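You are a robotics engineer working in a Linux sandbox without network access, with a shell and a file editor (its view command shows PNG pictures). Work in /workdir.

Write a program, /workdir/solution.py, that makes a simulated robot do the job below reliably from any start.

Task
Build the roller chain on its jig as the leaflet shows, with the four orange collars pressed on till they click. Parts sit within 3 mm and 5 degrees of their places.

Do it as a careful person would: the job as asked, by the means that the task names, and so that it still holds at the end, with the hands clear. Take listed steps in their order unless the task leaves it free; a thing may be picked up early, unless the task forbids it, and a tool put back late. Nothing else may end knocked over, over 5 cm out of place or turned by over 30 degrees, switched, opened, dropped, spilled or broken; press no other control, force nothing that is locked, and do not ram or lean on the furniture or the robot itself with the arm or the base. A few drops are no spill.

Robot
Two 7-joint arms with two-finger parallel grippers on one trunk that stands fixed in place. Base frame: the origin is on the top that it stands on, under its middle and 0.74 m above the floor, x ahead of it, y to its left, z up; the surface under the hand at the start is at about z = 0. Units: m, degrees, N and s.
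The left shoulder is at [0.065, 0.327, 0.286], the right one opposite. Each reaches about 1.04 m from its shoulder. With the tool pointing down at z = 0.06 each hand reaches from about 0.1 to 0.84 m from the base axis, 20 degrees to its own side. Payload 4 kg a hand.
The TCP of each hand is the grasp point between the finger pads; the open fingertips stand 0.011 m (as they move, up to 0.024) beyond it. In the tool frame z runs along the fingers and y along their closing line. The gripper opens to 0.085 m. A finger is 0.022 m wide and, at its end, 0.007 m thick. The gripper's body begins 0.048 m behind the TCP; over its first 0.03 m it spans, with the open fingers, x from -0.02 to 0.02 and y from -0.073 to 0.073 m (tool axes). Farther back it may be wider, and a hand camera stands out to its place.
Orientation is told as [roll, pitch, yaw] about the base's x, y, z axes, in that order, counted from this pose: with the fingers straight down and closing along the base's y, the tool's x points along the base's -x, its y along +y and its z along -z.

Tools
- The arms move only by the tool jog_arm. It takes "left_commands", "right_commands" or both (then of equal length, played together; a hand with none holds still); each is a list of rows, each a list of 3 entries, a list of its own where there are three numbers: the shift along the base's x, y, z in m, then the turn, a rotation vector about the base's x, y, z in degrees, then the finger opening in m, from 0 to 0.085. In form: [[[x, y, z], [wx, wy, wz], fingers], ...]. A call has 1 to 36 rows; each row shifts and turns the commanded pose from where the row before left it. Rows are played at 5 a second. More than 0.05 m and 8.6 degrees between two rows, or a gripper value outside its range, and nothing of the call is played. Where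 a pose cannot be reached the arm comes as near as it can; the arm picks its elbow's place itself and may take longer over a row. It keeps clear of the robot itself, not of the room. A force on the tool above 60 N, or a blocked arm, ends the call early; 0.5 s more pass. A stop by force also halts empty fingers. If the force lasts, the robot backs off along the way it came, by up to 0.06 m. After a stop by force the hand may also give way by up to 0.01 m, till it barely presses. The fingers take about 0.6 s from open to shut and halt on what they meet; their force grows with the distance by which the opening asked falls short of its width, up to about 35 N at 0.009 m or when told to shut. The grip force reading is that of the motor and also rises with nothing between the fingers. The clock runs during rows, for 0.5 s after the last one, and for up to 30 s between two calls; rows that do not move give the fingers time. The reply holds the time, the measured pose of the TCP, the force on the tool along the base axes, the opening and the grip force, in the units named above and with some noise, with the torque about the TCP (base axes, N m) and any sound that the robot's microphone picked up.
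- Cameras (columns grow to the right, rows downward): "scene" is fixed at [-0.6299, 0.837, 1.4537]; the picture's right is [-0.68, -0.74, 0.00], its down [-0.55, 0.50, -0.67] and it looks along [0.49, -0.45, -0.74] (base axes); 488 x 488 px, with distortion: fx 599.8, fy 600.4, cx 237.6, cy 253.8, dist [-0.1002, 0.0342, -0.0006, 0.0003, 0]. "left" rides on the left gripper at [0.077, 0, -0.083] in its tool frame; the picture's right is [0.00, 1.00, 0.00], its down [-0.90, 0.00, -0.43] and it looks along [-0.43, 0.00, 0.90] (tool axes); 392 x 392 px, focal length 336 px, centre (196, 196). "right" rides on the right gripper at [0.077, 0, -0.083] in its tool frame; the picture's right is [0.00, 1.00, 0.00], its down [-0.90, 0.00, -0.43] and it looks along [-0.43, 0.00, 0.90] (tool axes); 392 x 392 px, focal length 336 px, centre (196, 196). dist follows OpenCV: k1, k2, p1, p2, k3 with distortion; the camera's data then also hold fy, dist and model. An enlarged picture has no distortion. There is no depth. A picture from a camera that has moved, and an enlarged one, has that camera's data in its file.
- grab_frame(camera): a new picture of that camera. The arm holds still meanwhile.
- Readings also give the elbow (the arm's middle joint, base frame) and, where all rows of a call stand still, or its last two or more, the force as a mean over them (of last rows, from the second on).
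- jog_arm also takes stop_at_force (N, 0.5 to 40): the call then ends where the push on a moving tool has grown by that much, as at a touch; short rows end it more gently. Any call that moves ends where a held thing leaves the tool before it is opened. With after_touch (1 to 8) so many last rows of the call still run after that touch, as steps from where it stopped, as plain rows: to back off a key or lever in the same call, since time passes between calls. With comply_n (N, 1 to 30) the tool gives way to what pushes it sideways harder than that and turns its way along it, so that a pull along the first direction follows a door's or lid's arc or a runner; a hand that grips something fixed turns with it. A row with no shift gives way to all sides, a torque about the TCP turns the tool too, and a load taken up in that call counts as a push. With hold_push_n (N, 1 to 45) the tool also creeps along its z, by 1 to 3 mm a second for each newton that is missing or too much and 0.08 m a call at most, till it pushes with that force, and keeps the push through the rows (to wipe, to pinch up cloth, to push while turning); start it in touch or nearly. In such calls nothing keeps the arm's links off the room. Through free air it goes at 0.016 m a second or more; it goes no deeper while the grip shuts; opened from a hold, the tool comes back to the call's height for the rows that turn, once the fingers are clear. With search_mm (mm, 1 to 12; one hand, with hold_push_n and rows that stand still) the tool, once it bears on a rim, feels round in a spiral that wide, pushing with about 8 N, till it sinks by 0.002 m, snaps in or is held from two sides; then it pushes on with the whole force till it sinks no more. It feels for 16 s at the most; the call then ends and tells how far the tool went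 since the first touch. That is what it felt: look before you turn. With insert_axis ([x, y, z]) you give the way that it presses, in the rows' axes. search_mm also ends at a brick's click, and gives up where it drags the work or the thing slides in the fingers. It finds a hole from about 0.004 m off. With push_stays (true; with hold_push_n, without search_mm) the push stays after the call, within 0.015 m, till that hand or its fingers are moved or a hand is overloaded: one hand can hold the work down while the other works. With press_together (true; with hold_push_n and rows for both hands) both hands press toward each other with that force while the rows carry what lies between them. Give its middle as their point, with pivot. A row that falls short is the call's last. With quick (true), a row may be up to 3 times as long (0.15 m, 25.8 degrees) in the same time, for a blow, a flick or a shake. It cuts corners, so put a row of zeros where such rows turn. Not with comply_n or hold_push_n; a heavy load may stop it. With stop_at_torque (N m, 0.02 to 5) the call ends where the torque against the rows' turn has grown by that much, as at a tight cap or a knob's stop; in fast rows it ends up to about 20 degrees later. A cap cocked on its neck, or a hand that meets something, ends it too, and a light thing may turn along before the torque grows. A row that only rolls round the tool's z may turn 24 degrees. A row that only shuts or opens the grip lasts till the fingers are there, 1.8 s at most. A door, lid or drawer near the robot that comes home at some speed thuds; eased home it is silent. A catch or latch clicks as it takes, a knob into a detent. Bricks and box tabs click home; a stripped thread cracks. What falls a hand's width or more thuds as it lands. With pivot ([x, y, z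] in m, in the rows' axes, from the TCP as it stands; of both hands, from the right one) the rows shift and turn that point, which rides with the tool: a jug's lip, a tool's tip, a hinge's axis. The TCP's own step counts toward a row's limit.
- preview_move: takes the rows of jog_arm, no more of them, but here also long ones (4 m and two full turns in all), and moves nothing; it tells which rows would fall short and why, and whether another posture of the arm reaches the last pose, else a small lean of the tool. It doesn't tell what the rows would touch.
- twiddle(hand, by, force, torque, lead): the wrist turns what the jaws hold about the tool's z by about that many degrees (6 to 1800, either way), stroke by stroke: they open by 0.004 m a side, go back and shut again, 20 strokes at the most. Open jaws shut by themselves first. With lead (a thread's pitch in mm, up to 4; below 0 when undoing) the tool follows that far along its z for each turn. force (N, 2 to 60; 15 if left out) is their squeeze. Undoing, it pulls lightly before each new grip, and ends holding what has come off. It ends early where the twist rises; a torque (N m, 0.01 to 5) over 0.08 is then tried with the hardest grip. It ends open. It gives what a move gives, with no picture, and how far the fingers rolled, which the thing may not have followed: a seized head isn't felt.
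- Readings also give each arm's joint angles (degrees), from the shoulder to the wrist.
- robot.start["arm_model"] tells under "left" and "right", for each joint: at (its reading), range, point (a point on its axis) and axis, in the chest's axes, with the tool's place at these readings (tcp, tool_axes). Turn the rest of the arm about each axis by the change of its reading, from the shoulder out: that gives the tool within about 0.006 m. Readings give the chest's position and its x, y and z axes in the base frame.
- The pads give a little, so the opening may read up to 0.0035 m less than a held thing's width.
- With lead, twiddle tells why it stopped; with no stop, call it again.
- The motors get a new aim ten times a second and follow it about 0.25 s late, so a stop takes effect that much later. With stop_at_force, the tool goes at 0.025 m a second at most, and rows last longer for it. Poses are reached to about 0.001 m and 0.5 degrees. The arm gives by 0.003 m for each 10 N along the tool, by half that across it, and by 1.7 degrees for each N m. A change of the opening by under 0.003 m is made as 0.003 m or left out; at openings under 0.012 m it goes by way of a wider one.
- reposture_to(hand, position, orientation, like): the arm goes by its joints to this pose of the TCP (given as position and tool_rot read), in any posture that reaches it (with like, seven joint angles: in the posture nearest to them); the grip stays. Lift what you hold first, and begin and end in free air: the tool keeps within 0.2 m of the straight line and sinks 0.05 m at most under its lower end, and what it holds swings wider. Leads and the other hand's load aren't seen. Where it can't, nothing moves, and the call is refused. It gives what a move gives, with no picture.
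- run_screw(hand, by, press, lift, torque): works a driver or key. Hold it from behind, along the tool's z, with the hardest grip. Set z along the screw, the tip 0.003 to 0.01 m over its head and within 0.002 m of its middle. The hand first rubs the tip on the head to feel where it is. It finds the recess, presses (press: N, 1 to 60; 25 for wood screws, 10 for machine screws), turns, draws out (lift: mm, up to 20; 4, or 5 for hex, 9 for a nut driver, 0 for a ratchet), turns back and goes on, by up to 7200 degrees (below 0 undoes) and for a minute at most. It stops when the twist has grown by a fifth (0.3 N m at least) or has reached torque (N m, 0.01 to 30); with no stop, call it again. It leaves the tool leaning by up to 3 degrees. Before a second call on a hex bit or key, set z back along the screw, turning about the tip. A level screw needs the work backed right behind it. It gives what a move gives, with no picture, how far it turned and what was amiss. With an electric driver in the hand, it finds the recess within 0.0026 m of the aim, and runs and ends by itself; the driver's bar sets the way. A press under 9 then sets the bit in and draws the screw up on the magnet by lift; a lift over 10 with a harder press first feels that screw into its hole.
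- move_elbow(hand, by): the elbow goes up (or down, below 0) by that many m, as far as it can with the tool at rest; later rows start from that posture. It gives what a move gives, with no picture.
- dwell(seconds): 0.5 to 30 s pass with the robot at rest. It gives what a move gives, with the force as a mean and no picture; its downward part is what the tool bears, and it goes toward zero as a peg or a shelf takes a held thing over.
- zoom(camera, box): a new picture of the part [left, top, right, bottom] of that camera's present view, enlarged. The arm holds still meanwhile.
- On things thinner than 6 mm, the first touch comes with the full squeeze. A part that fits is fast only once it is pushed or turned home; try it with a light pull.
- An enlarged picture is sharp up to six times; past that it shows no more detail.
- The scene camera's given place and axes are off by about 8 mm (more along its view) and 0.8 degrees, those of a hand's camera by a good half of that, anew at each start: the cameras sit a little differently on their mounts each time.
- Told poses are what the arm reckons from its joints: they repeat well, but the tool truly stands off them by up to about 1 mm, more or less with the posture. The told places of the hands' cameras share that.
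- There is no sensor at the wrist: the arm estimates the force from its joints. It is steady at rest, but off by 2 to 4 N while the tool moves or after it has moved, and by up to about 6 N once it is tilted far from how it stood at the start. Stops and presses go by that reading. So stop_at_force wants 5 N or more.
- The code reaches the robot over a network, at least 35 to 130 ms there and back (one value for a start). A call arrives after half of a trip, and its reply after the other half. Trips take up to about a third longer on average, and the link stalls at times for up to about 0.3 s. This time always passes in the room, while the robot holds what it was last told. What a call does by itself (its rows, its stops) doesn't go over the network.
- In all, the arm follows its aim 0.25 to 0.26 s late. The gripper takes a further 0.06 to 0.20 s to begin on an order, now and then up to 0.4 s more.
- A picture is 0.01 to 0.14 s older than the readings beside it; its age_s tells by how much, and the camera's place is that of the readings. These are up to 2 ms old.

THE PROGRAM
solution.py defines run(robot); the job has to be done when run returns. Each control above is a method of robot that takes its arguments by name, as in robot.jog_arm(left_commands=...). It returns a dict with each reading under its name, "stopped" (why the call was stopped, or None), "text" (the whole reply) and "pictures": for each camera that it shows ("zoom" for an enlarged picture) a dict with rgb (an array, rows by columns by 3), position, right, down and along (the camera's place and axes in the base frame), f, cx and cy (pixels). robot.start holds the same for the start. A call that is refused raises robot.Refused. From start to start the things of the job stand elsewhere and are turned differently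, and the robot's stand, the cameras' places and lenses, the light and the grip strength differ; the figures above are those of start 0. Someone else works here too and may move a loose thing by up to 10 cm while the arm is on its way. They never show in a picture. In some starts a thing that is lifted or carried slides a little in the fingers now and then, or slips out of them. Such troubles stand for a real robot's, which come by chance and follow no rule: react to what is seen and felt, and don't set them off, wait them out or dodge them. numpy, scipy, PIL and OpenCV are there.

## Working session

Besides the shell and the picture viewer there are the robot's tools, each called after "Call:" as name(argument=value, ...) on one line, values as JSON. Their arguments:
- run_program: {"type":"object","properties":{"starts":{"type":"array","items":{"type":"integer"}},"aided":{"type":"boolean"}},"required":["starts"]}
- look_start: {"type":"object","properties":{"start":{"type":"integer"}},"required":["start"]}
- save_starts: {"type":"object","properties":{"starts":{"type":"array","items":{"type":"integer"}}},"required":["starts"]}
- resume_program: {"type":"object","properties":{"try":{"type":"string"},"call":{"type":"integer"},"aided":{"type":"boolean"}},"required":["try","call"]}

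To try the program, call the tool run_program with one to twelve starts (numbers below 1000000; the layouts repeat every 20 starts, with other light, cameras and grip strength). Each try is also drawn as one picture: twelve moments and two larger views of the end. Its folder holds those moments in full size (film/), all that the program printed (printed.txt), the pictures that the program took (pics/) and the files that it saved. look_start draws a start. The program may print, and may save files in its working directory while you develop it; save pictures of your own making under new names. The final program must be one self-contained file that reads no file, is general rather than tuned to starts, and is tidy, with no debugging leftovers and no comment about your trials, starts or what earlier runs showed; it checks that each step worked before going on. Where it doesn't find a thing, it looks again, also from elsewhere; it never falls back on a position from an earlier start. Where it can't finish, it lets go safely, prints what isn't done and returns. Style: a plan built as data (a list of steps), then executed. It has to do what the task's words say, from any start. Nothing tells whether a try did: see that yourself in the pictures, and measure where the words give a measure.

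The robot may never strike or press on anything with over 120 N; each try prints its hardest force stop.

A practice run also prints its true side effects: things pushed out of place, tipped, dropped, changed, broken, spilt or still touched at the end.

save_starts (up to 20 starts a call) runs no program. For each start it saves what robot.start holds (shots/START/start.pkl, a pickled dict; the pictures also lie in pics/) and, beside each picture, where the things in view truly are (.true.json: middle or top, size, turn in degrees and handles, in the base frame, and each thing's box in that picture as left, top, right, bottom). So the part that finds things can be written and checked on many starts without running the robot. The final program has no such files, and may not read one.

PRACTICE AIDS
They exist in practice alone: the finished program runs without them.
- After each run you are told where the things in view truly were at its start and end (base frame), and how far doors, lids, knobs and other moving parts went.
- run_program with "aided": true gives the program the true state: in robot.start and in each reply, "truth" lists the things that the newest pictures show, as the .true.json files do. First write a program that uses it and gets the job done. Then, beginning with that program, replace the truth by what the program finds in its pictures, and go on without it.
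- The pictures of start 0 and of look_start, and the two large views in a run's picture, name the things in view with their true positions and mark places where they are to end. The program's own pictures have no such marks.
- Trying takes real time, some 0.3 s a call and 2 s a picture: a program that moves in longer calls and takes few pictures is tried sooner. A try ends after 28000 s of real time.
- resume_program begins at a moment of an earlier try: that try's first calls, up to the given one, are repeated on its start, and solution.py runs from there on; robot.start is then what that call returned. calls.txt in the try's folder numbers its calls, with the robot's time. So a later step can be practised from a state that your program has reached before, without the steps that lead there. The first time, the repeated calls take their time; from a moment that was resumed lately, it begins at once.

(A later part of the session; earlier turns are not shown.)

Call:
run_program(starts=[67,78,61,63,66,68,70,71], aided=true)

```text
start 67: the program ran to its end; ended at 1117 s after 441 calls; force stops 0; side effects: none; picture: runs/028_start67/film.png
truly, at the start (base frame, m): chain jig middle [0.27, 0.02, 0.019], turned -90.0 degrees; chain pin middle [0.362, 0.449, 0.034], turned -82.0 degrees; chain pin middle [0.369, 0.397, 0.034], turned -12.0 degrees; chain pin middle [0.376, 0.346, 0.034], turned 58.0 degrees; chain pin middle [0.383, 0.294, 0.034], turned 128.0 degrees; carrier peg middle [0.427, 0.414, 0.04], turned 98.0 degrees; carrier peg middle [0.436, 0.345, 0.04], turned 98.0 degrees; outer plate middle [0.177, -0.228, 0.022], turned -86.0 degrees; outer plate middle [0.185, -0.34, 0.022], turned -86.0 degrees; outer plate middle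 [0.237, -0.224, 0.022], turned -86.0 degrees; outer plate middle [0.245, -0.336, 0.022], turned -86.0 degrees; inner link middle [0.37, -0.214, 0.015], turned -105.0 degrees; inner link middle [0.39, -0.33, 0.015], turned -100.0 degrees; inner link middle [0.518, -0.295, 0.015], turned -119.0 degrees; snap collar middle [0.307, 0.442, 0.015], turned 98.0 degrees; snap collar middle [0.314, 0.39, 0.015], turned 98.0 degrees
truly, at the end (base frame, m): chain jig middle [0.27, 0.02, 0.019], turned -90.0 degrees; chain pin middle [0.27, 0.095, 0.042], turned -13.0 degrees; chain pin middle [0.27, 0.045, 0.042], turned 58.0 degrees; chain pin middle [0.27, -0.055, 0.042], turned 100.0 degrees; carrier peg middle [0.27, 0.095, 0.075], turned 98.0 degrees; carrier peg middle [0.27, -0.055, 0.075], turned 98.0 degrees; outer plate middle [0.27, 0.07, 0.025], turned -90.0 degrees; outer plate middle [0.27, 0.07, 0.059], turned 90.0 degrees; outer plate middle [0.27, -0.03, 0.025], turned -90.0 degrees; outer plate middle [0.27, -0.03, 0.059], turned 90.0 degrees; inner link middle [0.27, 0.02, 0.042], turned -90.0 degrees; inner link middle [0.27, 0.12, 0.042], turned 90.0 degrees; inner link middle [0.27, -0.08, 0.042], turned -90.0 degrees; snap collar middle [0.27, -0.005, 0.067], turned 99.0 degrees; snap collar middle [0.27, 0.095, 0.067], turned 98.0 degrees; snap collar middle [0.27, 0.045, 0.067], turned 98.0 degrees
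inner link 4-B: the right arm was stopped: INJECTED drop
inner link 4-B: no inner link is known that an arm can take
collar 2: the collar is not where it was

start 78: the program ran to its end; ended at 1404 s after 543 calls; force stops 0; side effects: none; picture: runs/028_start78/film.png
truly, at the start (base frame, m): chain jig middle [0.27, 0.32, 0.019], turned -90.0 degrees; chain pin middle [0.292, 0.701, 0.034], turned -80.0 degrees; chain pin middle [0.301, 0.65, 0.034], turned -10.0 degrees; chain pin middle [0.31, 0.599, 0.034], turned 60.0 degrees; chain pin middle [0.319, 0.548, 0.034], turned 130.0 degrees; carrier peg middle [0.359, 0.669, 0.04], turned 100.0 degrees; carrier peg middle [0.371, 0.6, 0.04], turned 100.0 degrees; outer plate middle [0.137, 0.038, 0.022], turned -70.0 degrees; outer plate middle [0.175, -0.067, 0.022], turned -70.0 degrees; outer plate middle [0.194, 0.058, 0.022], turned -70.0 degrees; outer plate middle [0.231, -0.047, 0.022], turned -70.0 degrees; inner link middle [0.374, 0.197, 0.015], turned -108.0 degrees; inner link middle [0.371, 0.078, 0.015], turned -95.0 degrees; inner link middle [0.379, -0.024, 0.015], turned -70.0 degrees; snap collar middle [0.238, 0.692, 0.015], turned 100.0 degrees; snap collar middle [0.247, 0.641, 0.015], turned 100.0 degrees
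truly, at the end (base frame, m): chain jig middle [0.27, 0.32, 0.019], turned -90.0 degrees; chain pin middle [0.27, 0.295, 0.042], turned -9.0 degrees; chain pin middle [0.27, 0.345, 0.042], turned 76.0 degrees; chain pin middle [0.27, 0.245, 0.042], turned 26.0 degrees; carrier peg middle [0.27, 0.245, 0.075], turned 99.0 degrees; carrier peg middle [0.27, 0.395, 0.075], turned 145.0 degrees; outer plate middle [0.27, 0.37, 0.059], turned -90.0 degrees; outer plate middle [0.27, 0.27, 0.059], turned 90.0 degrees; outer plate middle [0.27, 0.27, 0.025], turned -90.0 degrees; outer plate middle [0.27, 0.37, 0.025], turned 90.0 degrees; inner link middle [0.27, 0.42, 0.042], turned -90.0 degrees; inner link middle [0.27, 0.32, 0.042], turned -90.0 degrees; inner link middle [0.27, 0.22, 0.042], turned 90.0 degrees; snap collar middle [0.27, 0.245, 0.067], turned 127.0 degrees; snap collar middle [0.27, 0.295, 0.067], turned 99.0 degrees; snap collar middle [0.27, 0.345, 0.067], turned 104.0 degrees
inner link 4-B: the left arm was stopped: stopped in row 7 (left hand): the held thing left the tool; the commanded pose is now the measured one
upper plate 1-2: the right arm was stopped: stopped in row 15 (right hand): the held thing left the tool; the commanded pose is now the measured one
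upper plate 3-4: the left arm was stopped: INJECTED drop
upper plate 3-4: the fingers met something beside the outer plate
upper plate 3-4: the fingers met something beside the outer plate
peg 1: the left arm was stopped: INJECTED drop
peg 4: the left arm was stopped: INJECTED drop

start 61: the program ran to its end; ended at 1157 s after 500 calls; force stops 0; side effects: none; picture: runs/028_start61/film.png
truly, at the start (base frame, m): chain jig middle [0.27, 0.32, 0.019], turned -90.0 degrees; chain pin middle [0.236, 0.749, 0.034], turned -106.0 degrees; chain pin middle [0.222, 0.7, 0.034], turned -36.0 degrees; chain pin middle [0.207, 0.65, 0.034], turned 34.0 degrees; chain pin middle [0.192, 0.6, 0.034], turned 104.0 degrees; carrier peg middle [0.282, 0.691, 0.04], turned 74.0 degrees; carrier peg middle [0.262, 0.624, 0.04], turned 74.0 degrees; outer plate middle [0.234, 0.054, 0.022], turned -99.0 degrees; outer plate middle [0.217, -0.057, 0.022], turned -99.0 degrees; outer plate middle [0.293, 0.045, 0.022], turned -99.0 degrees; outer plate middle [0.276, -0.066, 0.022], turned -99.0 degrees; inner link middle [0.377, 0.059, 0.015], turned -81.0 degrees; inner link middle [0.405, -0.093, 0.015], turned -101.0 degrees; inner link middle [0.492, 0.038, 0.015], turned -113.0 degrees; snap collar middle [0.183, 0.765, 0.015], turned 74.0 degrees; snap collar middle [0.169, 0.715, 0.015], turned 74.0 degrees
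truly, at the end (base frame, m): chain jig middle [0.27, 0.32, 0.019], turned -90.0 degrees; chain pin middle [0.27, 0.295, 0.042], turned -105.0 degrees; chain pin middle [0.27, 0.395, 0.042], turned -40.0 degrees; chain pin middle [0.27, 0.245, 0.042], turned -70.0 degrees; chain pin middle [0.27, 0.345, 0.042], turned 103.0 degrees; carrier peg middle [0.27, 0.245, 0.075], turned 74.0 degrees; carrier peg middle [0.27, 0.395, 0.075], turned 74.0 degrees; outer plate middle [0.27, 0.37, 0.025], turned 90.0 degrees; outer plate middle [0.27, 0.27, 0.059], turned -90.0 degrees; outer plate middle [0.27, 0.27, 0.025], turned -90.0 degrees; outer plate middle [0.27, 0.37, 0.059], turned 90.0 degrees; inner link middle [0.27, 0.42, 0.042], turned 90.0 degrees; inner link middle [0.27, 0.22, 0.042], turned -90.0 degrees; inner link middle [0.27, 0.32, 0.042], turned 90.0 degrees; snap collar middle [0.27, 0.295, 0.067], turned 74.0 degrees; snap collar middle [0.27, 0.245, 0.067], turned -36.0 degrees
pin 3: the left arm was stopped: INJECTED drop
inner link 4-B: the left arm was stopped: INJECTED drop
upper plate 1-2: the right arm was stopped: INJECTED drop
collar 4: the left arm was stopped: INJECTED drop

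start 63: the program ran to its end; ended at 5521 s after 1554 calls; force stops 0; side effects: none; picture: runs/028_start63/film.png
truly, at the start (base frame, m): chain jig middle [0.27, 0.02, 0.019], turned -90.0 degrees; chain pin middle [0.245, 0.454, 0.034], turned -67.0 degrees; chain pin middle [0.265, 0.406, 0.034], turned 3.0 degrees; chain pin middle [0.285, 0.358, 0.034], turned 73.0 degrees; chain pin middle [0.305, 0.31, 0.034], turned 143.0 degrees; carrier peg middle [0.317, 0.437, 0.04], turned 113.0 degrees; carrier peg middle [0.344, 0.373, 0.04], turned 113.0 degrees; outer plate middle [0.184, -0.226, 0.022], turned -101.0 degrees; outer plate middle [0.163, -0.336, 0.022], turned -101.0 degrees; outer plate middle [0.243, -0.237, 0.022], turned -101.0 degrees; outer plate middle [0.222, -0.347, 0.022], turned -101.0 degrees; inner link middle [0.357, -0.225, 0.015], turned -106.0 degrees; inner link middle [0.522, -0.23, 0.015], turned -73.0 degrees; inner link middle [0.395, -0.342, 0.015], turned -60.0 degrees; snap collar middle [0.194, 0.432, 0.015], turned 113.0 degrees; snap collar middle [0.214, 0.384, 0.015], turned 113.0 degrees
truly, at the end (base frame, m): chain jig middle [0.27, 0.02, 0.019], turned -90.0 degrees; chain pin middle [0.27, -0.005, 0.042], turned 72.0 degrees; chain pin middle [0.27, -0.055, 0.042], turned 138.0 degrees; carrier peg middle [0.317, 0.437, 0.04], turned 113.0 degrees; carrier peg middle [0.344, 0.373, 0.04], turned 113.0 degrees; outer plate middle [0.27, 0.07, 0.025], turned -90.0 degrees; outer plate middle [0.27, 0.07, 0.059], turned -90.0 degrees; outer plate middle [0.27, -0.03, 0.025], turned -90.0 degrees; outer plate middle [0.27, -0.03, 0.059], turned -90.0 degrees; inner link middle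 [0.27, 0.12, 0.042], turned -90.0 degrees; inner link middle [0.27, -0.08, 0.042], turned -90.0 degrees; inner link middle [0.27, 0.02, 0.042], turned -90.0 degrees; snap collar middle [0.27, -0.005, 0.067], turned 113.0 degrees; snap collar middle [0.27, 0.045, 0.067], turned 134.0 degrees; snap collar middle [0.27, -0.055, 0.067], turned 111.0 degrees; snap collar middle [0.228, 0.116, 0.01], turned 80.0 degrees
collar 1: the right arm was stopped: INJECTED drop
collar 3: the left arm was stopped: INJECTED drop
looking at the collar: reposture_to was refused: it found no way there; nothing moved
collar 4: no collar is known that an arm can take
collar 4: no collar is known that an arm can take
collar 4: no collar is known that an arm can take
collar 4: no collar is known that an arm can take
collar 4: no collar is known that an arm can take
collar 4: no collar is known that an arm can take
collar 4: no collar is known that an arm can take
collar 4: no collar is known that an arm can take
collar 4: no collar is known that an arm can take
collar 4: no collar is known that an arm can take
collar 4: no collar is known that an arm can take
collar 4: no collar is known that an arm can take
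TROUBLE collar 4 could not be put in place

start 66: the program ran to its end; ended at 1284 s after 550 calls; force stops 0; side effects: none; picture: runs/028_start66/film.png
truly, at the start (base frame, m): chain jig middle [0.27, 0.32, 0.019], turned -90.0 degrees; chain pin middle [0.248, 0.705, 0.034], turned -111.0 degrees; chain pin middle [0.229, 0.657, 0.034], turned -41.0 degrees; chain pin middle [0.211, 0.608, 0.034], turned 29.0 degrees; chain pin middle [0.192, 0.56, 0.034], turned 99.0 degrees; carrier peg middle [0.289, 0.644, 0.04], turned 69.0 degrees; carrier peg middle [0.264, 0.578, 0.04], turned 69.0 degrees; outer plate middle [0.268, 0.013, 0.022], turned -90.0 degrees; outer plate middle [0.268, -0.099, 0.022], turned -90.0 degrees; outer plate middle [0.328, 0.013, 0.022], turned -90.0 degrees; outer plate middle [0.328, -0.099, 0.022], turned -90.0 degrees; inner link middle [0.395, 0.152, 0.015], turned -84.0 degrees; inner link middle [0.424, -0.089, 0.015], turned -117.0 degrees; inner link middle [0.481, 0.018, 0.015], turned -105.0 degrees; snap collar middle [0.197, 0.725, 0.015], turned 69.0 degrees; snap collar middle [0.178, 0.677, 0.015], turned 69.0 degrees
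truly, at the end (base frame, m): chain jig middle [0.27, 0.32, 0.019], turned -90.0 degrees; chain pin middle [0.27, 0.345, 0.042], turned -120.0 degrees; chain pin middle [0.27, 0.295, 0.042], turned -41.0 degrees; chain pin middle [0.27, 0.245, 0.042], turned -76.0 degrees; chain pin middle [0.27, 0.395, 0.042], turned 84.0 degrees; carrier peg middle [0.27, 0.245, 0.075], turned 69.0 degrees; carrier peg middle [0.27, 0.395, 0.075], turned 69.0 degrees; outer plate middle [0.27, 0.27, 0.025], turned -90.0 degrees; outer plate middle [0.27, 0.37, 0.059], turned 90.0 degrees; outer plate middle [0.27, 0.37, 0.025], turned 90.0 degrees; outer plate middle [0.27, 0.27, 0.059], turned 90.0 degrees; inner link middle [0.27, 0.32, 0.042], turned -90.0 degrees; inner link middle [0.27, 0.42, 0.042], turned 90.0 degrees; inner link middle [0.27, 0.22, 0.042], turned -90.0 degrees; snap collar middle [0.27, 0.295, 0.067], turned 85.0 degrees; snap collar middle [0.27, 0.245, 0.067], turned -37.0 degrees
pin 3: the left arm was stopped: INJECTED drop
inner link A-1: the inner link is not where it was
inner link 2-3: the right arm was stopped: INJECTED drop
collar 2: the left arm was stopped: INJECTED drop
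collar 3: the left arm was stopped: INJECTED drop

start 68: the program ran to its end; ended at 1946 s after 636 calls; force stops 0; side effects: none; picture: runs/028_start68/film.png
truly, at the start (base frame, m): chain jig middle [0.27, 0.32, 0.019], turned -90.0 degrees; chain pin middle [0.279, 0.708, 0.034], turned -122.0 degrees; chain pin middle [0.251, 0.664, 0.034], turned -52.0 degrees; chain pin middle [0.224, 0.619, 0.034], turned 18.0 degrees; chain pin middle [0.196, 0.575, 0.034], turned 88.0 degrees; carrier peg middle [0.307, 0.639, 0.04], turned 58.0 degrees; carrier peg middle [0.27, 0.58, 0.04], turned 58.0 degrees; outer plate middle [0.19, -0.042, 0.022], turned -57.0 degrees; outer plate middle [0.179, 0.084, 0.022], turned -57.0 degrees; outer plate middle [0.24, -0.009, 0.022], turned -57.0 degrees; inner link middle [0.381, 0.092, 0.015], turned -72.0 degrees; inner link middle [0.381, -0.053, 0.015], turned -92.0 degrees; inner link middle [0.494, 0.021, 0.015], turned -70.0 degrees; snap collar middle [0.232, 0.737, 0.015], turned 58.0 degrees; snap collar middle [0.204, 0.693, 0.015], turned 58.0 degrees; snap collar middle [0.177, 0.649, 0.015], turned 58.0 degrees
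truly, at the end (base frame, m): chain jig middle [0.27, 0.32, 0.019], turned -90.0 degrees; chain pin middle [0.27, 0.245, 0.042], turned -139.0 degrees; chain pin middle [0.27, 0.295, 0.042], turned -68.0 degrees; chain pin middle [0.27, 0.395, 0.042], turned -57.0 degrees; chain pin middle [0.27, 0.345, 0.042], turned 84.0 degrees; carrier peg middle [0.27, 0.395, 0.075], turned 73.0 degrees; carrier peg middle [0.27, 0.245, 0.075], turned 58.0 degrees; outer plate middle [0.27, 0.37, 0.059], turned 90.0 degrees; outer plate middle [0.27, 0.27, 0.025], turned -90.0 degrees; outer plate middle [0.27, 0.37, 0.025], turned 90.0 degrees; outer plate middle [0.27, 0.27, 0.059], turned -90.0 degrees; inner link middle [0.27, 0.32, 0.042], turned -90.0 degrees; inner link middle [0.27, 0.22, 0.042], turned -90.0 degrees; inner link middle [0.27, 0.42, 0.042], turned -90.0 degrees; snap collar middle [0.27, 0.295, 0.067], turned 59.0 degrees; snap collar middle [0.27, 0.395, 0.067], turned 28.0 degrees
lower plate 3-4: the right arm was stopped: INJECTED drop
inner link A-1: the left arm was stopped: stopped in row 8 (left hand): the held thing left the tool; the commanded pose is now the measured one
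inner link 2-3: the right arm was stopped: INJECTED drop
inner link 4-B: the right arm was stopped: INJECTED drop
upper plate 1-2: the fingers met something beside the outer plate
upper plate 1-2: the left arm was stopped: INJECTED drop
upper plate 1-2: the fingers met something beside the outer plate
upper plate 3-4: the fingers met something beside the outer plate
upper plate 3-4: the fingers met something beside the outer plate
upper plate 3-4: the fingers do not hold the outer plate
upper plate 3-4: the fingers met something beside the outer plate
upper plate 3-4: the fingers met something beside the outer plate
upper plate 3-4: the fingers met something beside the outer plate
upper plate 3-4: the fingers met something beside the outer plate
upper plate 3-4: the fingers met something beside the outer plate
upper plate 3-4: the fingers met something beside the outer plate
upper plate 3-4: the fingers met something beside the outer plate

start 70: the program ran to its end; ended at 1262 s after 478 calls; force stops 0; side effects: none; picture: runs/028_start70/film.png
truly, at the start (base frame, m): chain jig middle [0.27, 0.12, 0.019], turned -90.0 degrees; chain pin middle [0.235, 0.507, 0.034], turned -53.0 degrees; chain pin middle [0.267, 0.466, 0.034], turned 17.0 degrees; chain pin middle [0.298, 0.424, 0.034], turned 87.0 degrees; chain pin middle [0.33, 0.383, 0.034], turned 157.0 degrees; carrier peg middle [0.309, 0.509, 0.04], turned 127.0 degrees; carrier peg middle [0.351, 0.453, 0.04], turned 127.0 degrees; outer plate middle [0.112, -0.048, 0.022], turned -81.0 degrees; outer plate middle [0.128, -0.159, 0.022], turned -81.0 degrees; outer plate middle [0.171, -0.039, 0.022], turned -81.0 degrees; outer plate middle [0.188, -0.15, 0.022],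 turned -81.0 degrees; inner link middle [0.414, -0.082, 0.015], turned -91.0 degrees; inner link middle [0.32, -0.209, 0.015], turned -87.0 degrees; inner link middle [0.391, -0.199, 0.015], turned -80.0 degrees; snap collar middle [0.191, 0.474, 0.015], turned 127.0 degrees; snap collar middle [0.223, 0.432, 0.015], turned 127.0 degrees
truly, at the end (base frame, m): chain jig middle [0.27, 0.12, 0.019], turned -90.0 degrees; carrier peg middle [0.27, 0.195, 0.075], turned 127.0 degrees; carrier peg middle [0.27, 0.045, 0.075], turned 127.0 degrees; outer plate middle [0.27, 0.17, 0.059], turned -90.0 degrees; outer plate middle [0.27, 0.07, 0.059], turned -90.0 degrees; outer plate middle [0.27, 0.07, 0.025], turned -90.0 degrees; outer plate middle [0.27, 0.17, 0.025], turned -91.0 degrees; inner link middle [0.27, 0.02, 0.042], turned -90.0 degrees; inner link middle [0.27, 0.22, 0.042], turned 91.0 degrees; inner link middle [0.27, 0.12, 0.042], turned -90.0 degrees; snap collar middle [0.27, 0.145, 0.067], turned 126.0 degrees; snap collar middle [0.27, 0.195, 0.067], turned 127.0 degrees; snap collar middle [0.27, 0.095, 0.067], turned 118.0 degrees; snap collar middle [0.27, 0.045, 0.067], turned 127.0 degrees; setting ring middle [0.39, -0.59, 0.009], turned -90.0 degrees; setting ring middle [0.27, -0.52, 0.009], turned -65.0 degrees
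pin 1: the left arm was stopped: INJECTED drop
pin 3: the left arm was stopped: INJECTED drop
inner link 2-3: the right arm was stopped: INJECTED drop
collar 2: the left arm was stopped: INJECTED drop

start 71: the program ran to its end; ended at 1271 s after 500 calls; force stops 0; side effects: none; picture: runs/028_start71/film.png
truly, at the start (base frame, m): chain jig middle [0.27, 0.02, 0.019], turned -90.0 degrees; chain pin middle [0.362, 0.415, 0.034], turned -89.0 degrees; chain pin middle [0.363, 0.363, 0.034], turned -19.0 degrees; chain pin middle [0.365, 0.311, 0.034], turned 51.0 degrees; chain pin middle [0.366, 0.259, 0.034], turned 121.0 degrees; carrier peg middle [0.423, 0.373, 0.04], turned 91.0 degrees; carrier peg middle [0.425, 0.303, 0.04], turned 91.0 degrees; outer plate middle [0.231, -0.234, 0.022], turned -107.0 degrees; outer plate middle [0.197, -0.341, 0.022], turned -107.0 degrees; outer plate middle [0.288, -0.252, 0.022], turned -107.0 degrees; outer plate middle [0.254, -0.359, 0.022], turned -107.0 degrees; inner link middle [0.412, -0.159, 0.015], turned -69.0 degrees; inner link middle [0.379, -0.383, 0.015], turned -107.0 degrees; inner link middle [0.501, -0.248, 0.015], turned -116.0 degrees; snap collar middle [0.307, 0.413, 0.015], turned 91.0 degrees; snap collar middle [0.308, 0.361, 0.015], turned 91.0 degrees
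truly, at the end (base frame, m): chain jig middle [0.27, 0.02, 0.019], turned -90.0 degrees; carrier peg middle [0.27, 0.095, 0.075], turned 93.0 degrees; carrier peg middle [0.27, -0.055, 0.075], turned 92.0 degrees; outer plate middle [0.27, -0.03, 0.025], turned 90.0 degrees; outer plate middle [0.27, 0.07, 0.025], turned -90.0 degrees; outer plate middle [0.27, -0.03, 0.059], turned -90.0 degrees; outer plate middle [0.27, 0.07, 0.059], turned -90.0 degrees; inner link middle [0.27, 0.02, 0.042], turned -90.0 degrees; inner link middle [0.27, 0.12, 0.042], turned -90.0 degrees; inner link middle [0.27, -0.08, 0.042], turned -90.0 degrees; snap collar middle [0.27, 0.045, 0.067], turned 92.0 degrees; snap collar middle [0.27, 0.095, 0.067], turned 91.0 degrees; snap collar middle [0.27, -0.005, 0.067], turned 91.0 degrees; setting ring middle [0.37, -0.605, 0.009], turned -115.0 degrees; setting ring middle [0.27, -0.62, 0.009], turned -65.0 degrees; setting ring middle [0.35, -0.51, 0.009], turned -40.0 degrees
lower plate 3-4: the right arm was stopped: INJECTED drop
upper plate 3-4: the outer plate is not where it was
upper plate 3-4: the right arm was stopped: INJECTED drop
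collar 1: the collar did not go home
```

```bash
cd /workdir && ls && wc -l src/*.py && cat mk.sh mkfinal.sh lg.sh sm.sh && cat body.py
```

```text
__pycache__
body.py
body_drop.py
body_exp.py
devlib.py
e1.py
e2.py
e3.py
ed.py
k2.py
kin.py
layouts.json
lg.sh
mk.sh
mkfinal.sh
mkres.py
mont.py
off.py
pics
plates_near.py
runs
shots
sm.sh
solution.py
src
src_bak_1
src_bak_2
src_bak_3
src_bak_4
start0
t1.py
t10.py
t11.py
t12.py
t13.py
t14.py
t15.py
t16.py
t17.py
t18.py
t19.py
t2.py
t20.py
t21.py
t22.py
t23.py
t24.py
t25.py
t26.py
t27.py
t28.py
t29.py
t3.py
t30.py
t31.py
t32.py
t33.py
t34.py
t35.py
t4.py
t5.py
t6.py
t7.py
t8.py
t9.py
tmp
    96 src/a_head.py
   167 src/b_shapes.py
   193 src/c_parts.py
   490 src/d_vision.py
    89 src/dev.py
   230 src/e_arm.py
   303 src/f_job.py
    27 src/g_plan.py
   476 src/h_work.py
    13 src/z_run.py
  2084 total
#!/bin/sh
cd /workdir && cat src/[a-y]_*.py src/dev.py ${1:-body.py} > solution.py && python3 -m py_compile solution.py && echo built
#!/bin/sh
cd /workdir && cat src/[a-y]_*.py src/z_run.py | grep -v '#dev$' > solution.py && python3 -m py_compile solution.py && awk 'length > 120 {print FILENAME": "FNR": "length}' solution.py && grep -n 'log(\|mm(\|truth' solution.py; wc -l solution.py; python3 -m pyflakes solution.py 2>/dev/null; echo built final
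#!/bin/sh
# lg.sh run 'from step' 'to step'
sed -n "/STEP $2/,/STEP $3/p" runs/$1/log.txt | grep -v "posture" | sed 's/the commanded pose.*|//; s/np.float64//g; s/  */ /g' | cut -c1-${4:-190}
#!/bin/sh
for r in runs/$1_start*; do l=$r/log.txt; echo "== ${r#runs/}: $(grep -o 'DONE\|TROUBLE\|CRASH' $l) retries $(grep -c RETRY $l) snaps $(grep -c snap $l) press $(grep -c PRESS $l) clearing $(grep -c clearing $l) search $(grep -c ' search ' $l) miss $(grep -c ' miss ' $l) | $(grep -o 'grasp [0-9.]* [a-z]' $l | sed 's/grasp //; s/\.[0-9] //' | tr '\n' ' ')| cpu $(tail -1 $l | awk '{printf "%d", $NF}')"; done
def run(robot):
    import resource, traceback
    robot = Spy(robot)
    job = Job(robot)
    rng = np.random.default_rng(int(abs(robot.start['left_joint angles'][0] * 10 + robot.start['right_joint angles'][1] * 1000)) + SEED + int(robot.start['pictures']['scene']['rgb'].sum()))
    fetch = job.fetch
    def faulty(step):
        fetch(step)
        if step.name in drops:
            drops.remove(step.name)
            _N['drop'] = int(rng.integers(0, 14)), min(WIDE_OPEN, job.grip.width + 0.014)
    job.fetch = faulty
    drops = {step.name for step in PLAN if rng.random() < DROPS}
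    try:
        job.prepare()
        for index, step in enumerate(PLAN):
            save_state(job, index)
            job.carry_out(step)
        log('DONE')
    except Trouble as t:
        log('TROUBLE', t); print('TROUBLE', t)
    except Exception:
        log('CRASH', traceback.format_exc()); print('CRASH')
    job.withdraw()
    log('rss', resource.getrusage(resource.RUSAGE_SELF).ru_maxrss // 1024, 'cpu', time.process_time())
SEED, DROPS = 1, 0.2
```

```bash
cd /workdir && cat src/a_head.py src/b_shapes.py src/c_parts.py
```

```text
"""Builds the roller chain on its jig: pins, lower plates, inner links, upper plates, collars, pegs.

Parts are found and measured by fitting outline models to the hand cameras' pictures. Every part is
measured before the grip, again in the fingers, and once more in its seat before the next step begins.
Lengths are in m and angles in degrees; the tables of shapes are in mm.
"""
import contextlib
import functools
import itertools
import math
from collections import namedtuple

import cv2
import numpy as np
from scipy.spatial.transform import Rotation

MM = 0.001
UP = np.array([0.0, 0.0, 1.0])


class Trouble(Exception):
    """A move or a check that failed; the step that met it may try again."""


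class Unreached(Trouble):
    """The arm did not come to where it was sent."""


# ---------------------------------------------------------------- geometry

def turn(axis, degrees):
    """Rotation matrix about the axis 'x', 'y' or 'z'."""
    c, s = math.cos(math.radians(degrees)), math.sin(math.radians(degrees))
    return np.array({'x': [[1, 0, 0], [0, c, -s], [0, s, c]],
                     'y': [[c, 0, s], [0, 1, 0], [-s, 0, c]],
                     'z': [[c, -s, 0], [s, c, 0], [0, 0, 1]]}[axis], float)


def unit(v):
    return v / np.maximum(np.linalg.norm(v, axis=-1, keepdims=True), 1e-12)


def heading(v):
    return math.degrees(math.atan2(v[1], v[0]))


def level(yaw):
    """The horizontal unit vector with that heading."""
    return turn('z', yaw)[:, 0]


def wrap(angle, period=360.0):
    return (angle + period / 2) % period - period / 2


def apart(a, b):
    """Horizontal distance."""
    return math.hypot(a[0] - b[0], a[1] - b[1])


class Pose:
    """A rigid placement: rotation matrix R and origin t."""

    def __init__(self, t=(0, 0, 0), R=None):
        self.t = np.array(t, float)
        self.R = np.eye(3) if R is None else np.array(R, float)

    def __mul__(self, other):
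        return Pose(self.t + self.R @ other.t, self.R @ other.R)

    def __call__(self, points):
        return np.asarray(points) @ self.R.T + self.t

    def inverse(self):
        return Pose(-self.R.T @ self.t, self.R.T)

    def shifted(self, by):
        return Pose(self.t + by, self.R)

    def nudged(self, twist, axes):
        """Shifted by twist[:3] and turned about its origin by twist[3:] (radians), both in the given axes."""
        return Pose(self.t + axes @ twist[:3], Rotation.from_rotvec(axes @ twist[3:]).as_matrix() @ self.R)

    @property
    def yaw(self):
        return heading(self.R[:, 0])

    @property
    def tilt(self):
        return math.degrees(math.acos(np.clip(self.R[2, 2], -1, 1)))


def difference(start, goal):
    """The shift and the rotation vector that lead from one pose to another."""
    return goal.t - start.t, Rotation.from_matrix(goal.R @ start.R.T).as_rotvec(degrees=True)


# ---------------------------------------------------------------- shapes

def block(z0, z1, r, hx=0.0, hy=0.0, x=0.0, y=0.0):
    """An upright prism on a rectangle of half sizes hx, hy grown by r: a cylinder, a link plate or a box."""
    return np.array([x, y, hx, hy, r, z0, z1]) * MM


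def rim(z, r, hx=0.0, hy=0.0, x=0.0):
    """A level edge with the outline of a block."""
    return block(z, z, r, hx, hy, x)


def rim_points(shape, spacing):
    """Points and tangents along a rim."""
    x, y, hx, hy, r, z, _ = shape
    points, tangents = [], []
    corners = np.array([[hx, hy], [-hx, hy], [-hx, -hy], [hx, -hy]])
    for k in range(4):
        n = max(3, round(r * math.pi / 2 / spacing)) if r else 0
        a = (k + (np.arange(n) + 0.5) / max(n, 1)) * math.pi / 2
        points.append(corners[k] + r * np.c_[np.cos(a), np.sin(a)])
        tangents.append(np.c_[-np.sin(a), np.cos(a)])
        side = corners[(k + 1) % 4] - corners[k]
        n = round(np.linalg.norm(side) / spacing / 2)
        share = (np.arange(n)[:, None] + 0.5) / max(n, 1)
        points.append(corners[k] + r * level(90 * (k + 1))[:2] + share * side)
        tangents.append(np.tile(unit(side), (n, 1)))
    points, tangents = np.vstack(points) + (x, y), np.vstack(tangents)
    return np.c_[points, np.full(len(points), z)], np.c_[tangents, np.zeros(len(points))]


def flank_points(shape, eye, spacing):
    """Points and tangents along the two upright lines where a block's side turns away from the eye."""
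    x, y, hx, hy, r, z0, z1 = shape
    corners = np.array([[hx, hy], [-hx, hy], [-hx, -hy], [hx, -hy]]) + (x, y) - eye[:2]
    reach = np.linalg.norm(corners, axis=1)
    n = int((z1 - z0) / spacing / 1.5)
    if n < 2 or reach.min() < r + 2 * MM:
        return np.zeros((0, 3)), np.zeros((0, 3))
    middle = math.atan2(y - eye[1], x - eye[0])
    bearing = wrap(np.arctan2(corners[:, 1], corners[:, 0]) - middle, 2 * math.pi)
    points = []
    for sign in (1, -1):
        graze = bearing + sign * np.arcsin(r / reach)
        k = np.argmax(sign * graze)
        foot = eye[:2] + math.sqrt(reach[k] ** 2 - r * r) * level(math.degrees(middle + graze[k]))[:2]
        points.append(np.c_[np.tile(foot, (n, 1)), z0 + (np.arange(n) + 0.5) / n * (z1 - z0)])
    return np.vstack(points), np.tile(UP, (2 * n, 1))


def outside(flat, shape):
    """Signed level distance of points from a block's outline."""
    x, y, hx, hy, r = shape[:5]
    beyond = np.abs(flat - (x, y)) - (hx, hy)
    return np.linalg.norm(beyond.clip(0), axis=-1) + beyond.max(-1).clip(None, 0) - r


class Shape:
    """Solid blocks, and the rims and flanks that show as edges in a picture."""

    def __init__(self, blocks, rims=(), flanks=(), spacing=1.2 * MM):
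        self.blocks, self.rims, self.flanks, self.spacing = list(blocks), list(rims), list(flanks), spacing
        sampled = [rim_points(shape, spacing) for shape in rims] or [(np.zeros((0, 3)),) * 2]
        self.points, self.tangents = (np.vstack(part) for part in zip(*sampled))
        extents = np.array([[b[0] + s * (b[2] + b[4]), b[1] + s * (b[3] + b[4]), b[5 if s < 0 else 6]]
                            for b in self.blocks for s in (-1, 1)])
        self.corners = np.array(list(itertools.product(*zip(extents.min(0), extents.max(0)))))
        self.middle, self.size = self.corners.mean(0), np.ptp(self.corners, axis=0)

    @classmethod
    def of(cls, members):
        """One shape made of several, each given with its place."""
        return cls(*([item + (x, y, 0, 0, 0, z, z) for shape, (x, y, z) in members for item in getattr(shape, name)]
                     for name in ('blocks', 'rims', 'flanks')), spacing=0.8 * MM)

    def edges(self, eye):
        parts = [(self.points, self.tangents)] + [flank_points(b, eye, self.spacing) for b in self.flanks]
        return tuple(np.vstack(part) for part in zip(*parts))

    def hides(self, points, eye, grow):
        """Which points lie behind the blocks, grown by so much, as seen from the eye."""
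        hidden = np.zeros(len(points), bool)
        rays = eye - points
        rays[np.abs(rays) < 1e-9] = 1e-9
        for shape in self.blocks:
            x, y, hx, hy, r, z0, z1 = shape
            low = np.array([x - hx - r, y - hy - r, z0]) - grow
            high = np.array([x + hx + r, y + hy + r, z1]) + grow
            a, b = (low - points) / rays, (high - points) / rays
            enter, leave = np.minimum(a, b).max(1).clip(0), np.maximum(a, b).min(1).clip(None, 1)
            k = np.flatnonzero((enter < leave) & ~hidden)
            if len(k):
                steps = enter[k, None] + (leave - enter)[k, None] * np.linspace(0.02, 0.98, 9)
                hidden[k] = outside(points[k, None, :2] + steps[..., None] * rays[k, None, :2], shape).min(1) < grow
        return hidden

    def distances(self, points):
        """How far the points are from the blocks; below zero for those inside."""
        heights = points[:, 2]
        return np.min([np.maximum(outside(points[:, :2], b), np.maximum(b[5] - heights, heights - b[6]))
                       for b in self.blocks], axis=0)

    def skin(self):
        """Points on the sides of the blocks, closer together on the thin ones."""
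        points = []
        for shape in self.blocks:
            spacing = np.clip(min(shape[2:4]) + shape[4], 4 * MM, 12 * MM)
            ring = rim_points(shape, spacing / 2)[0]
            for z in np.linspace(shape[5], shape[6], 2 + int((shape[6] - shape[5]) / spacing)):
                points.append(np.c_[ring[:, :2], np.full(len(ring), z)])
        return np.vstack(points)

    def crown(self):
        """The highest of those points."""
        return self.skin[self.skin[:, 2] > self.skin[:, 2].max() - 1.5 * MM]


Body = namedtuple('Body', 'shape pose')
PAD = 11 * MM  # half the width of a finger


def clearance(body, others):
    """Least distance between a body and the others: of its sides from them, and of their crowns from it."""
    if not others:
        return math.inf
    sides, crowns = body.pose(body.shape.skin), np.vstack([other.pose(other.shape.crown) for other in others])
    return min(body.shape.distances(body.pose.inverse()(crowns)).min(),
               *(other.shape.distances(other.pose.inverse()(sides)).min() for other in others))


def height_range(body):
    heights = body.pose(body.shape.skin)[:, 2]
    return heights.min(), heights.max()


def fingertip(opening):
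    """How far the fingertips stand beyond the TCP."""
    return 0.024 - 0.057 + math.sqrt(0.057 ** 2 - (opening / 2 - 0.006) ** 2)


@functools.lru_cache(maxsize=None)
def hand_shape(opening_mm, with_fingers, with_palm):
    """In the tool frame: the fingers, and the palm, which is the gripper's body with the camera and the wrist."""
    half, tip = opening_mm / 2, fingertip(opening_mm * MM) / MM
    finger_blocks = [part for s in (1, -1) for part in (
        block(tip - 40, tip, 0.5, PAD / MM - 0.5, 3.4, y=s * (half + 3.9)),
        block(tip - 46, tip - 6, 0.5, 8.5, 3, y=s * (half + 10.5)),
        block(-80, tip - 40, 2, 15, 16, y=s * (half + 18)))]
    palm_blocks = [block(-100, -46, 4, 15, min(73, half + 52)), block(-350, -97, 46),
                   block(-125, -80, 3, 11, 17, x=-42), block(-120, -82, 3, 27, 19, x=68),
                   block(-220, -128, 10, 12, 36, x=58)]
    return Shape(finger_blocks * with_fingers + palm_blocks * with_palm)


def fingers(tool, opening):
    return Body(hand_shape(round(opening / MM), True, False), tool)


def palm(tool):
    return Body(hand_shape(40, False, True), tool)


def hand(tool, opening):
    return Body(hand_shape(round(opening / MM), True, True), tool)


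# ---------------------------------------------------------------- the things of the job

def is_dim(r, g, b):
    return (np.maximum(np.maximum(r, g), b) < 105) & (g < 1.25 * r + 12)


def is_dark(r, g, b):
    return is_dim(r, g, b) & (r < 1.3 * b + 12)


def is_orange(r, g, b):
    glaring = (r > 242) & (r > 1.13 * g) & (r > 1.45 * b)
    return (r > 1.33 * g) & (r > 1.6 * b) & (r > 55) | glaring


def is_blue(r, g, b):
    return (b > 1.3 * g) & (b > 1.5 * r) & (b > 50)


def is_brass(r, g, b):
    golden, glaring = (g > 0.68 * r) & (g > 1.8 * b), (g > 0.86 * r) & ((g > 1.3 * b) | (g > 205))
    return (r > 0.85 * g) & (g > 55) & (golden | glaring)


def is_steel(r, g, b):
    return (r > 0.68 * np.maximum(g, b)) & (b > 0.75 * r) & (g > 50)


def is_paper(r, g, b):
    return (r > 0.78 * np.maximum(g, b)) & (b > 0.72 * r) & (g > 125)


def is_wood(r, g, b):
    return (r > 1.1 * g) & (g > 1.1 * b)


def is_table(r, g, b):
    return (r < 0.72 * g) & (g > 35)


def ring(radius, z, count=8):
    return np.array([radius * level(360 * k / count) + z * UP for k in range(count)]) * MM


def row(z, side=7):
    return np.array([[x, y, z] for x in (-12, 0, 12) for y in (-side, side)]) * MM


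def stalk(z0, z1):
    return np.linspace(z0 * UP, z1 * UP, 6) * MM


def ears(z):
    return np.array([[x, 0, z] for x in (-8.5, -7.5, 7.5, 8.5)]) * MM


class Kind:
    """A kind of part, with its origin in the middle of its foot and its own x along its length.

    marks: colour tests, each with the spots that pass it; lying_marks, if other, when the part is on its side.
    rests: heights of the foot where it is laid out. tilts: about its x, at which it can rest on the table.
    widths: across its x and y, and its z if it can be gripped that way.
    points: where it can be gripped, the best first. depth: how far the fingertips go beyond such a point.
    """

    def __init__(self, name, shape, marks, rests, tilts=(0,), widths=(0, 0), points=(), depth=0, lying_marks=None):
        self.name, self.shape, self.tilts = name, shape, tilts
        self.marks, self.lying_marks = marks, lying_marks or marks
        self.rests, self.widths, self.points, self.depth = (np.array(v) * MM for v in (rests, widths, points, depth))
        self.round = widths[0] == widths[1]
        self.height = shape.size[2]


PIN = Kind('pin', Shape(
    [block(0, 3.2, 5.9), block(3.3, 4.4, 9.4), block(4.4, 47.1, 5.9), block(48, 48, 0)],
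    [rim(0, 5.2), rim(0, 3), rim(4.3, 9.52), rim(4.6, 6), rim(47.1, 6), rim(48, 5.2), rim(48, 3.03), rim(47.35, 2.45),
     rim(3.1, 9.52)],
    [block(6, 43, 6)], spacing=MM),
    [(is_dim, ring(7.8, 4.5))], rests=(10, 0), tilts=(0, 94, 180), widths=(12, 12),
    points=[(0, 0, 34), (0, 0, 22)], depth=14, lying_marks=[(is_steel, stalk(10, 40)), (is_dim, ears(3.7))])
PLATE = Kind('outer plate', Shape(
    [block(0, 4, 13.5, 25)],
    [rim(4, 13.7, 25), rim(4, 6.5, x=25), rim(4, 6.5, x=-25)], spacing=1.6 * MM),
    [(is_brass, row(4))], rests=(20, 8, 0), tilts=(0, 90, 270), widths=(77.5, 28, 4),
    points=[(0, 0, 2), (18, 0, 2), (-18, 0, 2)], depth=5, lying_marks=[(is_brass, row(2, 13.8))])
LINK = Kind('inner link', Shape(
    [block(0, 4.3, 13.8, 25), block(27.3, 30.9, 13.8, 25), block(4, 28, 13, x=25), block(4, 28, 13, x=-25)],
    [rim(30.9, 13.9, 25), rim(30.85, 6.6, x=25), rim(30.85, 6.6, x=-25), rim(0.5, 13.85, 25), rim(27.3, 13.82, 25),
     rim(4.3, 13.7, x=25), rim(4.3, 13.7, x=-25)],
    [block(5, 26.5, 13.5, x=25), block(5, 26.5, 13.5, x=-25)], spacing=1.6 * MM),
    [(is_dark, row(30))], rests=(0, 10), tilts=(0, 90), widths=(78, 28, 31),
    points=[(0, 0, 15), (18, 0, 15), (-18, 0, 15)], depth=13)
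COLLAR = Kind('collar', Shape(
    [block(0, 8.3, 9.9), block(8.3, 9, 9.3)],
    [rim(9, 9.42), rim(8.34, 10), rim(0.5, 10), rim(9, 4.37), rim(0, 6.95), rim(0, 9.5)],
    [block(0.5, 8.3, 10)]),
    [(is_orange, ring(7, 6))], rests=(10, 0), tilts=(0, 90, 180), widths=(20, 20), points=[(0, 0, 4.5)], depth=3.3)
PEG = Kind('peg', Shape(
    [block(0, 23, 2.2), block(23, 50.9, 7.4), block(50.9, 53, 5.9)],
    [rim(53, 6), rim(50.9, 7.5), rim(22.9, 7.5)],
    [block(24, 50, 7.5), block(2, 22, 2.2)]),
    [(is_blue, ring(4.5, 44))], rests=(13,), tilts=(90, 180), widths=(15, 15),
    points=[(0, 0, 41), (0, 0, 31)], depth=13)
POST = Kind('post', Shape(
    [block(0, 8.8, 11.9), block(8.8, 15.5, 5.6), block(15.5, 21, 3.7)],
    [rim(8.85, 12.05), rim(21, 3.74), rim(8.85, 5.7)],
    [block(9, 15.5, 5.68), block(0.5, 8.5, 12)]), [(is_steel, ring(9, 8.8))], rests=(18,))
SPIKE = Kind('spike', Shape(
    [block(0, 13, 2.2), block(13, 17.2, 0.7)],
    [rim(17.2, 0.77), rim(0.2, 2.3)], [block(0.5, 13, 2.27)], spacing=0.5 * MM),
    [(is_steel, ring(1, 8))], rests=(18,))
PARTS = (PIN, PLATE, LINK, COLLAR, PEG)

TABLE_COLOUR = (78, 126, 128)
TRAY_TOP = 10 * MM
SPACER = Shape([block(-12, 0, 0, 17, 8)])
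PEG_HOLDER = Shape([block(0, 36, 0, 55, 14)])
JIG_TOP = 18 * MM
JIG_BAR = Shape([block(0, 18, 0, 160, 32)])
FIXTURES = {'post A': (POST, -125), 'spike 1': (SPIKE, -75), 'spike 2': (SPIKE, -25),
            'spike 3': (SPIKE, 25), 'spike 4': (SPIKE, 75), 'post B': (POST, 125)}
JIG_PEGS = Shape.of([(kind.shape, (along * MM, 0, JIG_TOP)) for kind, along in FIXTURES.values()])

STAND_WIDTH, STAND_SLANT = 0.42, 55
STAND_FACE = Shape([block(-12, 0, 0, 150, 212, x=150)])
STAND_BACK = Shape([block(0, 245, 0, 15, 212, x=185), block(0, 10, 0, 100, 212, x=100)])


class Part(namedtuple('Part', 'kind pose')):
    """One part in its place."""

    @property
    def shape(self):
        return self.kind.shape

    @property
    def middle(self):
        return self.pose(self.shape.middle)

    @property
    def foot(self):
        return height_range(self)[0]

    @property
    def upright(self):
        return self.pose.tilt < 5

    @property
    def lying(self):
        return 45 < self.pose.tilt < 135

    @property
    def marks(self):
        marks = self.kind.lying_marks if self.lying else self.kind.marks
        return [(colour, self.pose(spots)) for colour, spots in marks]

    def shifted(self, by):
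        return Part(self.kind, self.pose.shifted(by))

    def resting_on(self, z):
        return self.shifted((z - self.foot) * UP)

    def turned(self, R):
        """Turned about its middle."""
        return Part(self.kind, Pose(self.middle, R) * Pose(-self.middle) * self.pose)

    def reversed(self):
        """In the same place, with head and foot changed over."""
        return Part(self.kind, self.pose * Pose(self.kind.height * UP, turn('x', 180)))


def stances(kind, tilt, floor):
    """The part at that tilt on a floor, with its middle over the origin, at each yaw that makes a difference."""
    part = Part(kind, Pose(R=turn('x', tilt)))
    part = part.shifted(-part.middle).resting_on(floor)
    yaws = range(0, 180, 6) if not kind.round else range(0, 360, 6) if tilt % 180 else [0]
    return [Part(kind, Pose(R=turn('z', yaw)) * part.pose) for yaw in yaws]


def overlap(part, other):
    """Whether two parts cover the same ground, so that only one of them can be real."""
    hulls = [cv2.convexHull((p.pose(p.shape.skin)[:, :2] / MM).astype(np.float32)) for p in (part, other)]
    return (apart(part.middle, other.middle) < 0.008
            or cv2.intersectConvexConvex(*hulls)[0] > 0.15 * min(map(cv2.contourArea, hulls)))


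def clash(part, other):
    """Whether a part that seems to show is only another view of a known one, or would reach into it."""
    if part.kind is other.kind and apart(part.middle, other.middle) < 0.008:
        return abs(part.middle[2] - other.middle[2]) < 0.02
    return (other.shape.distances((other.pose.inverse() * part.pose)(part.shape.skin)) < -1.5 * MM).mean() > 0.08
```

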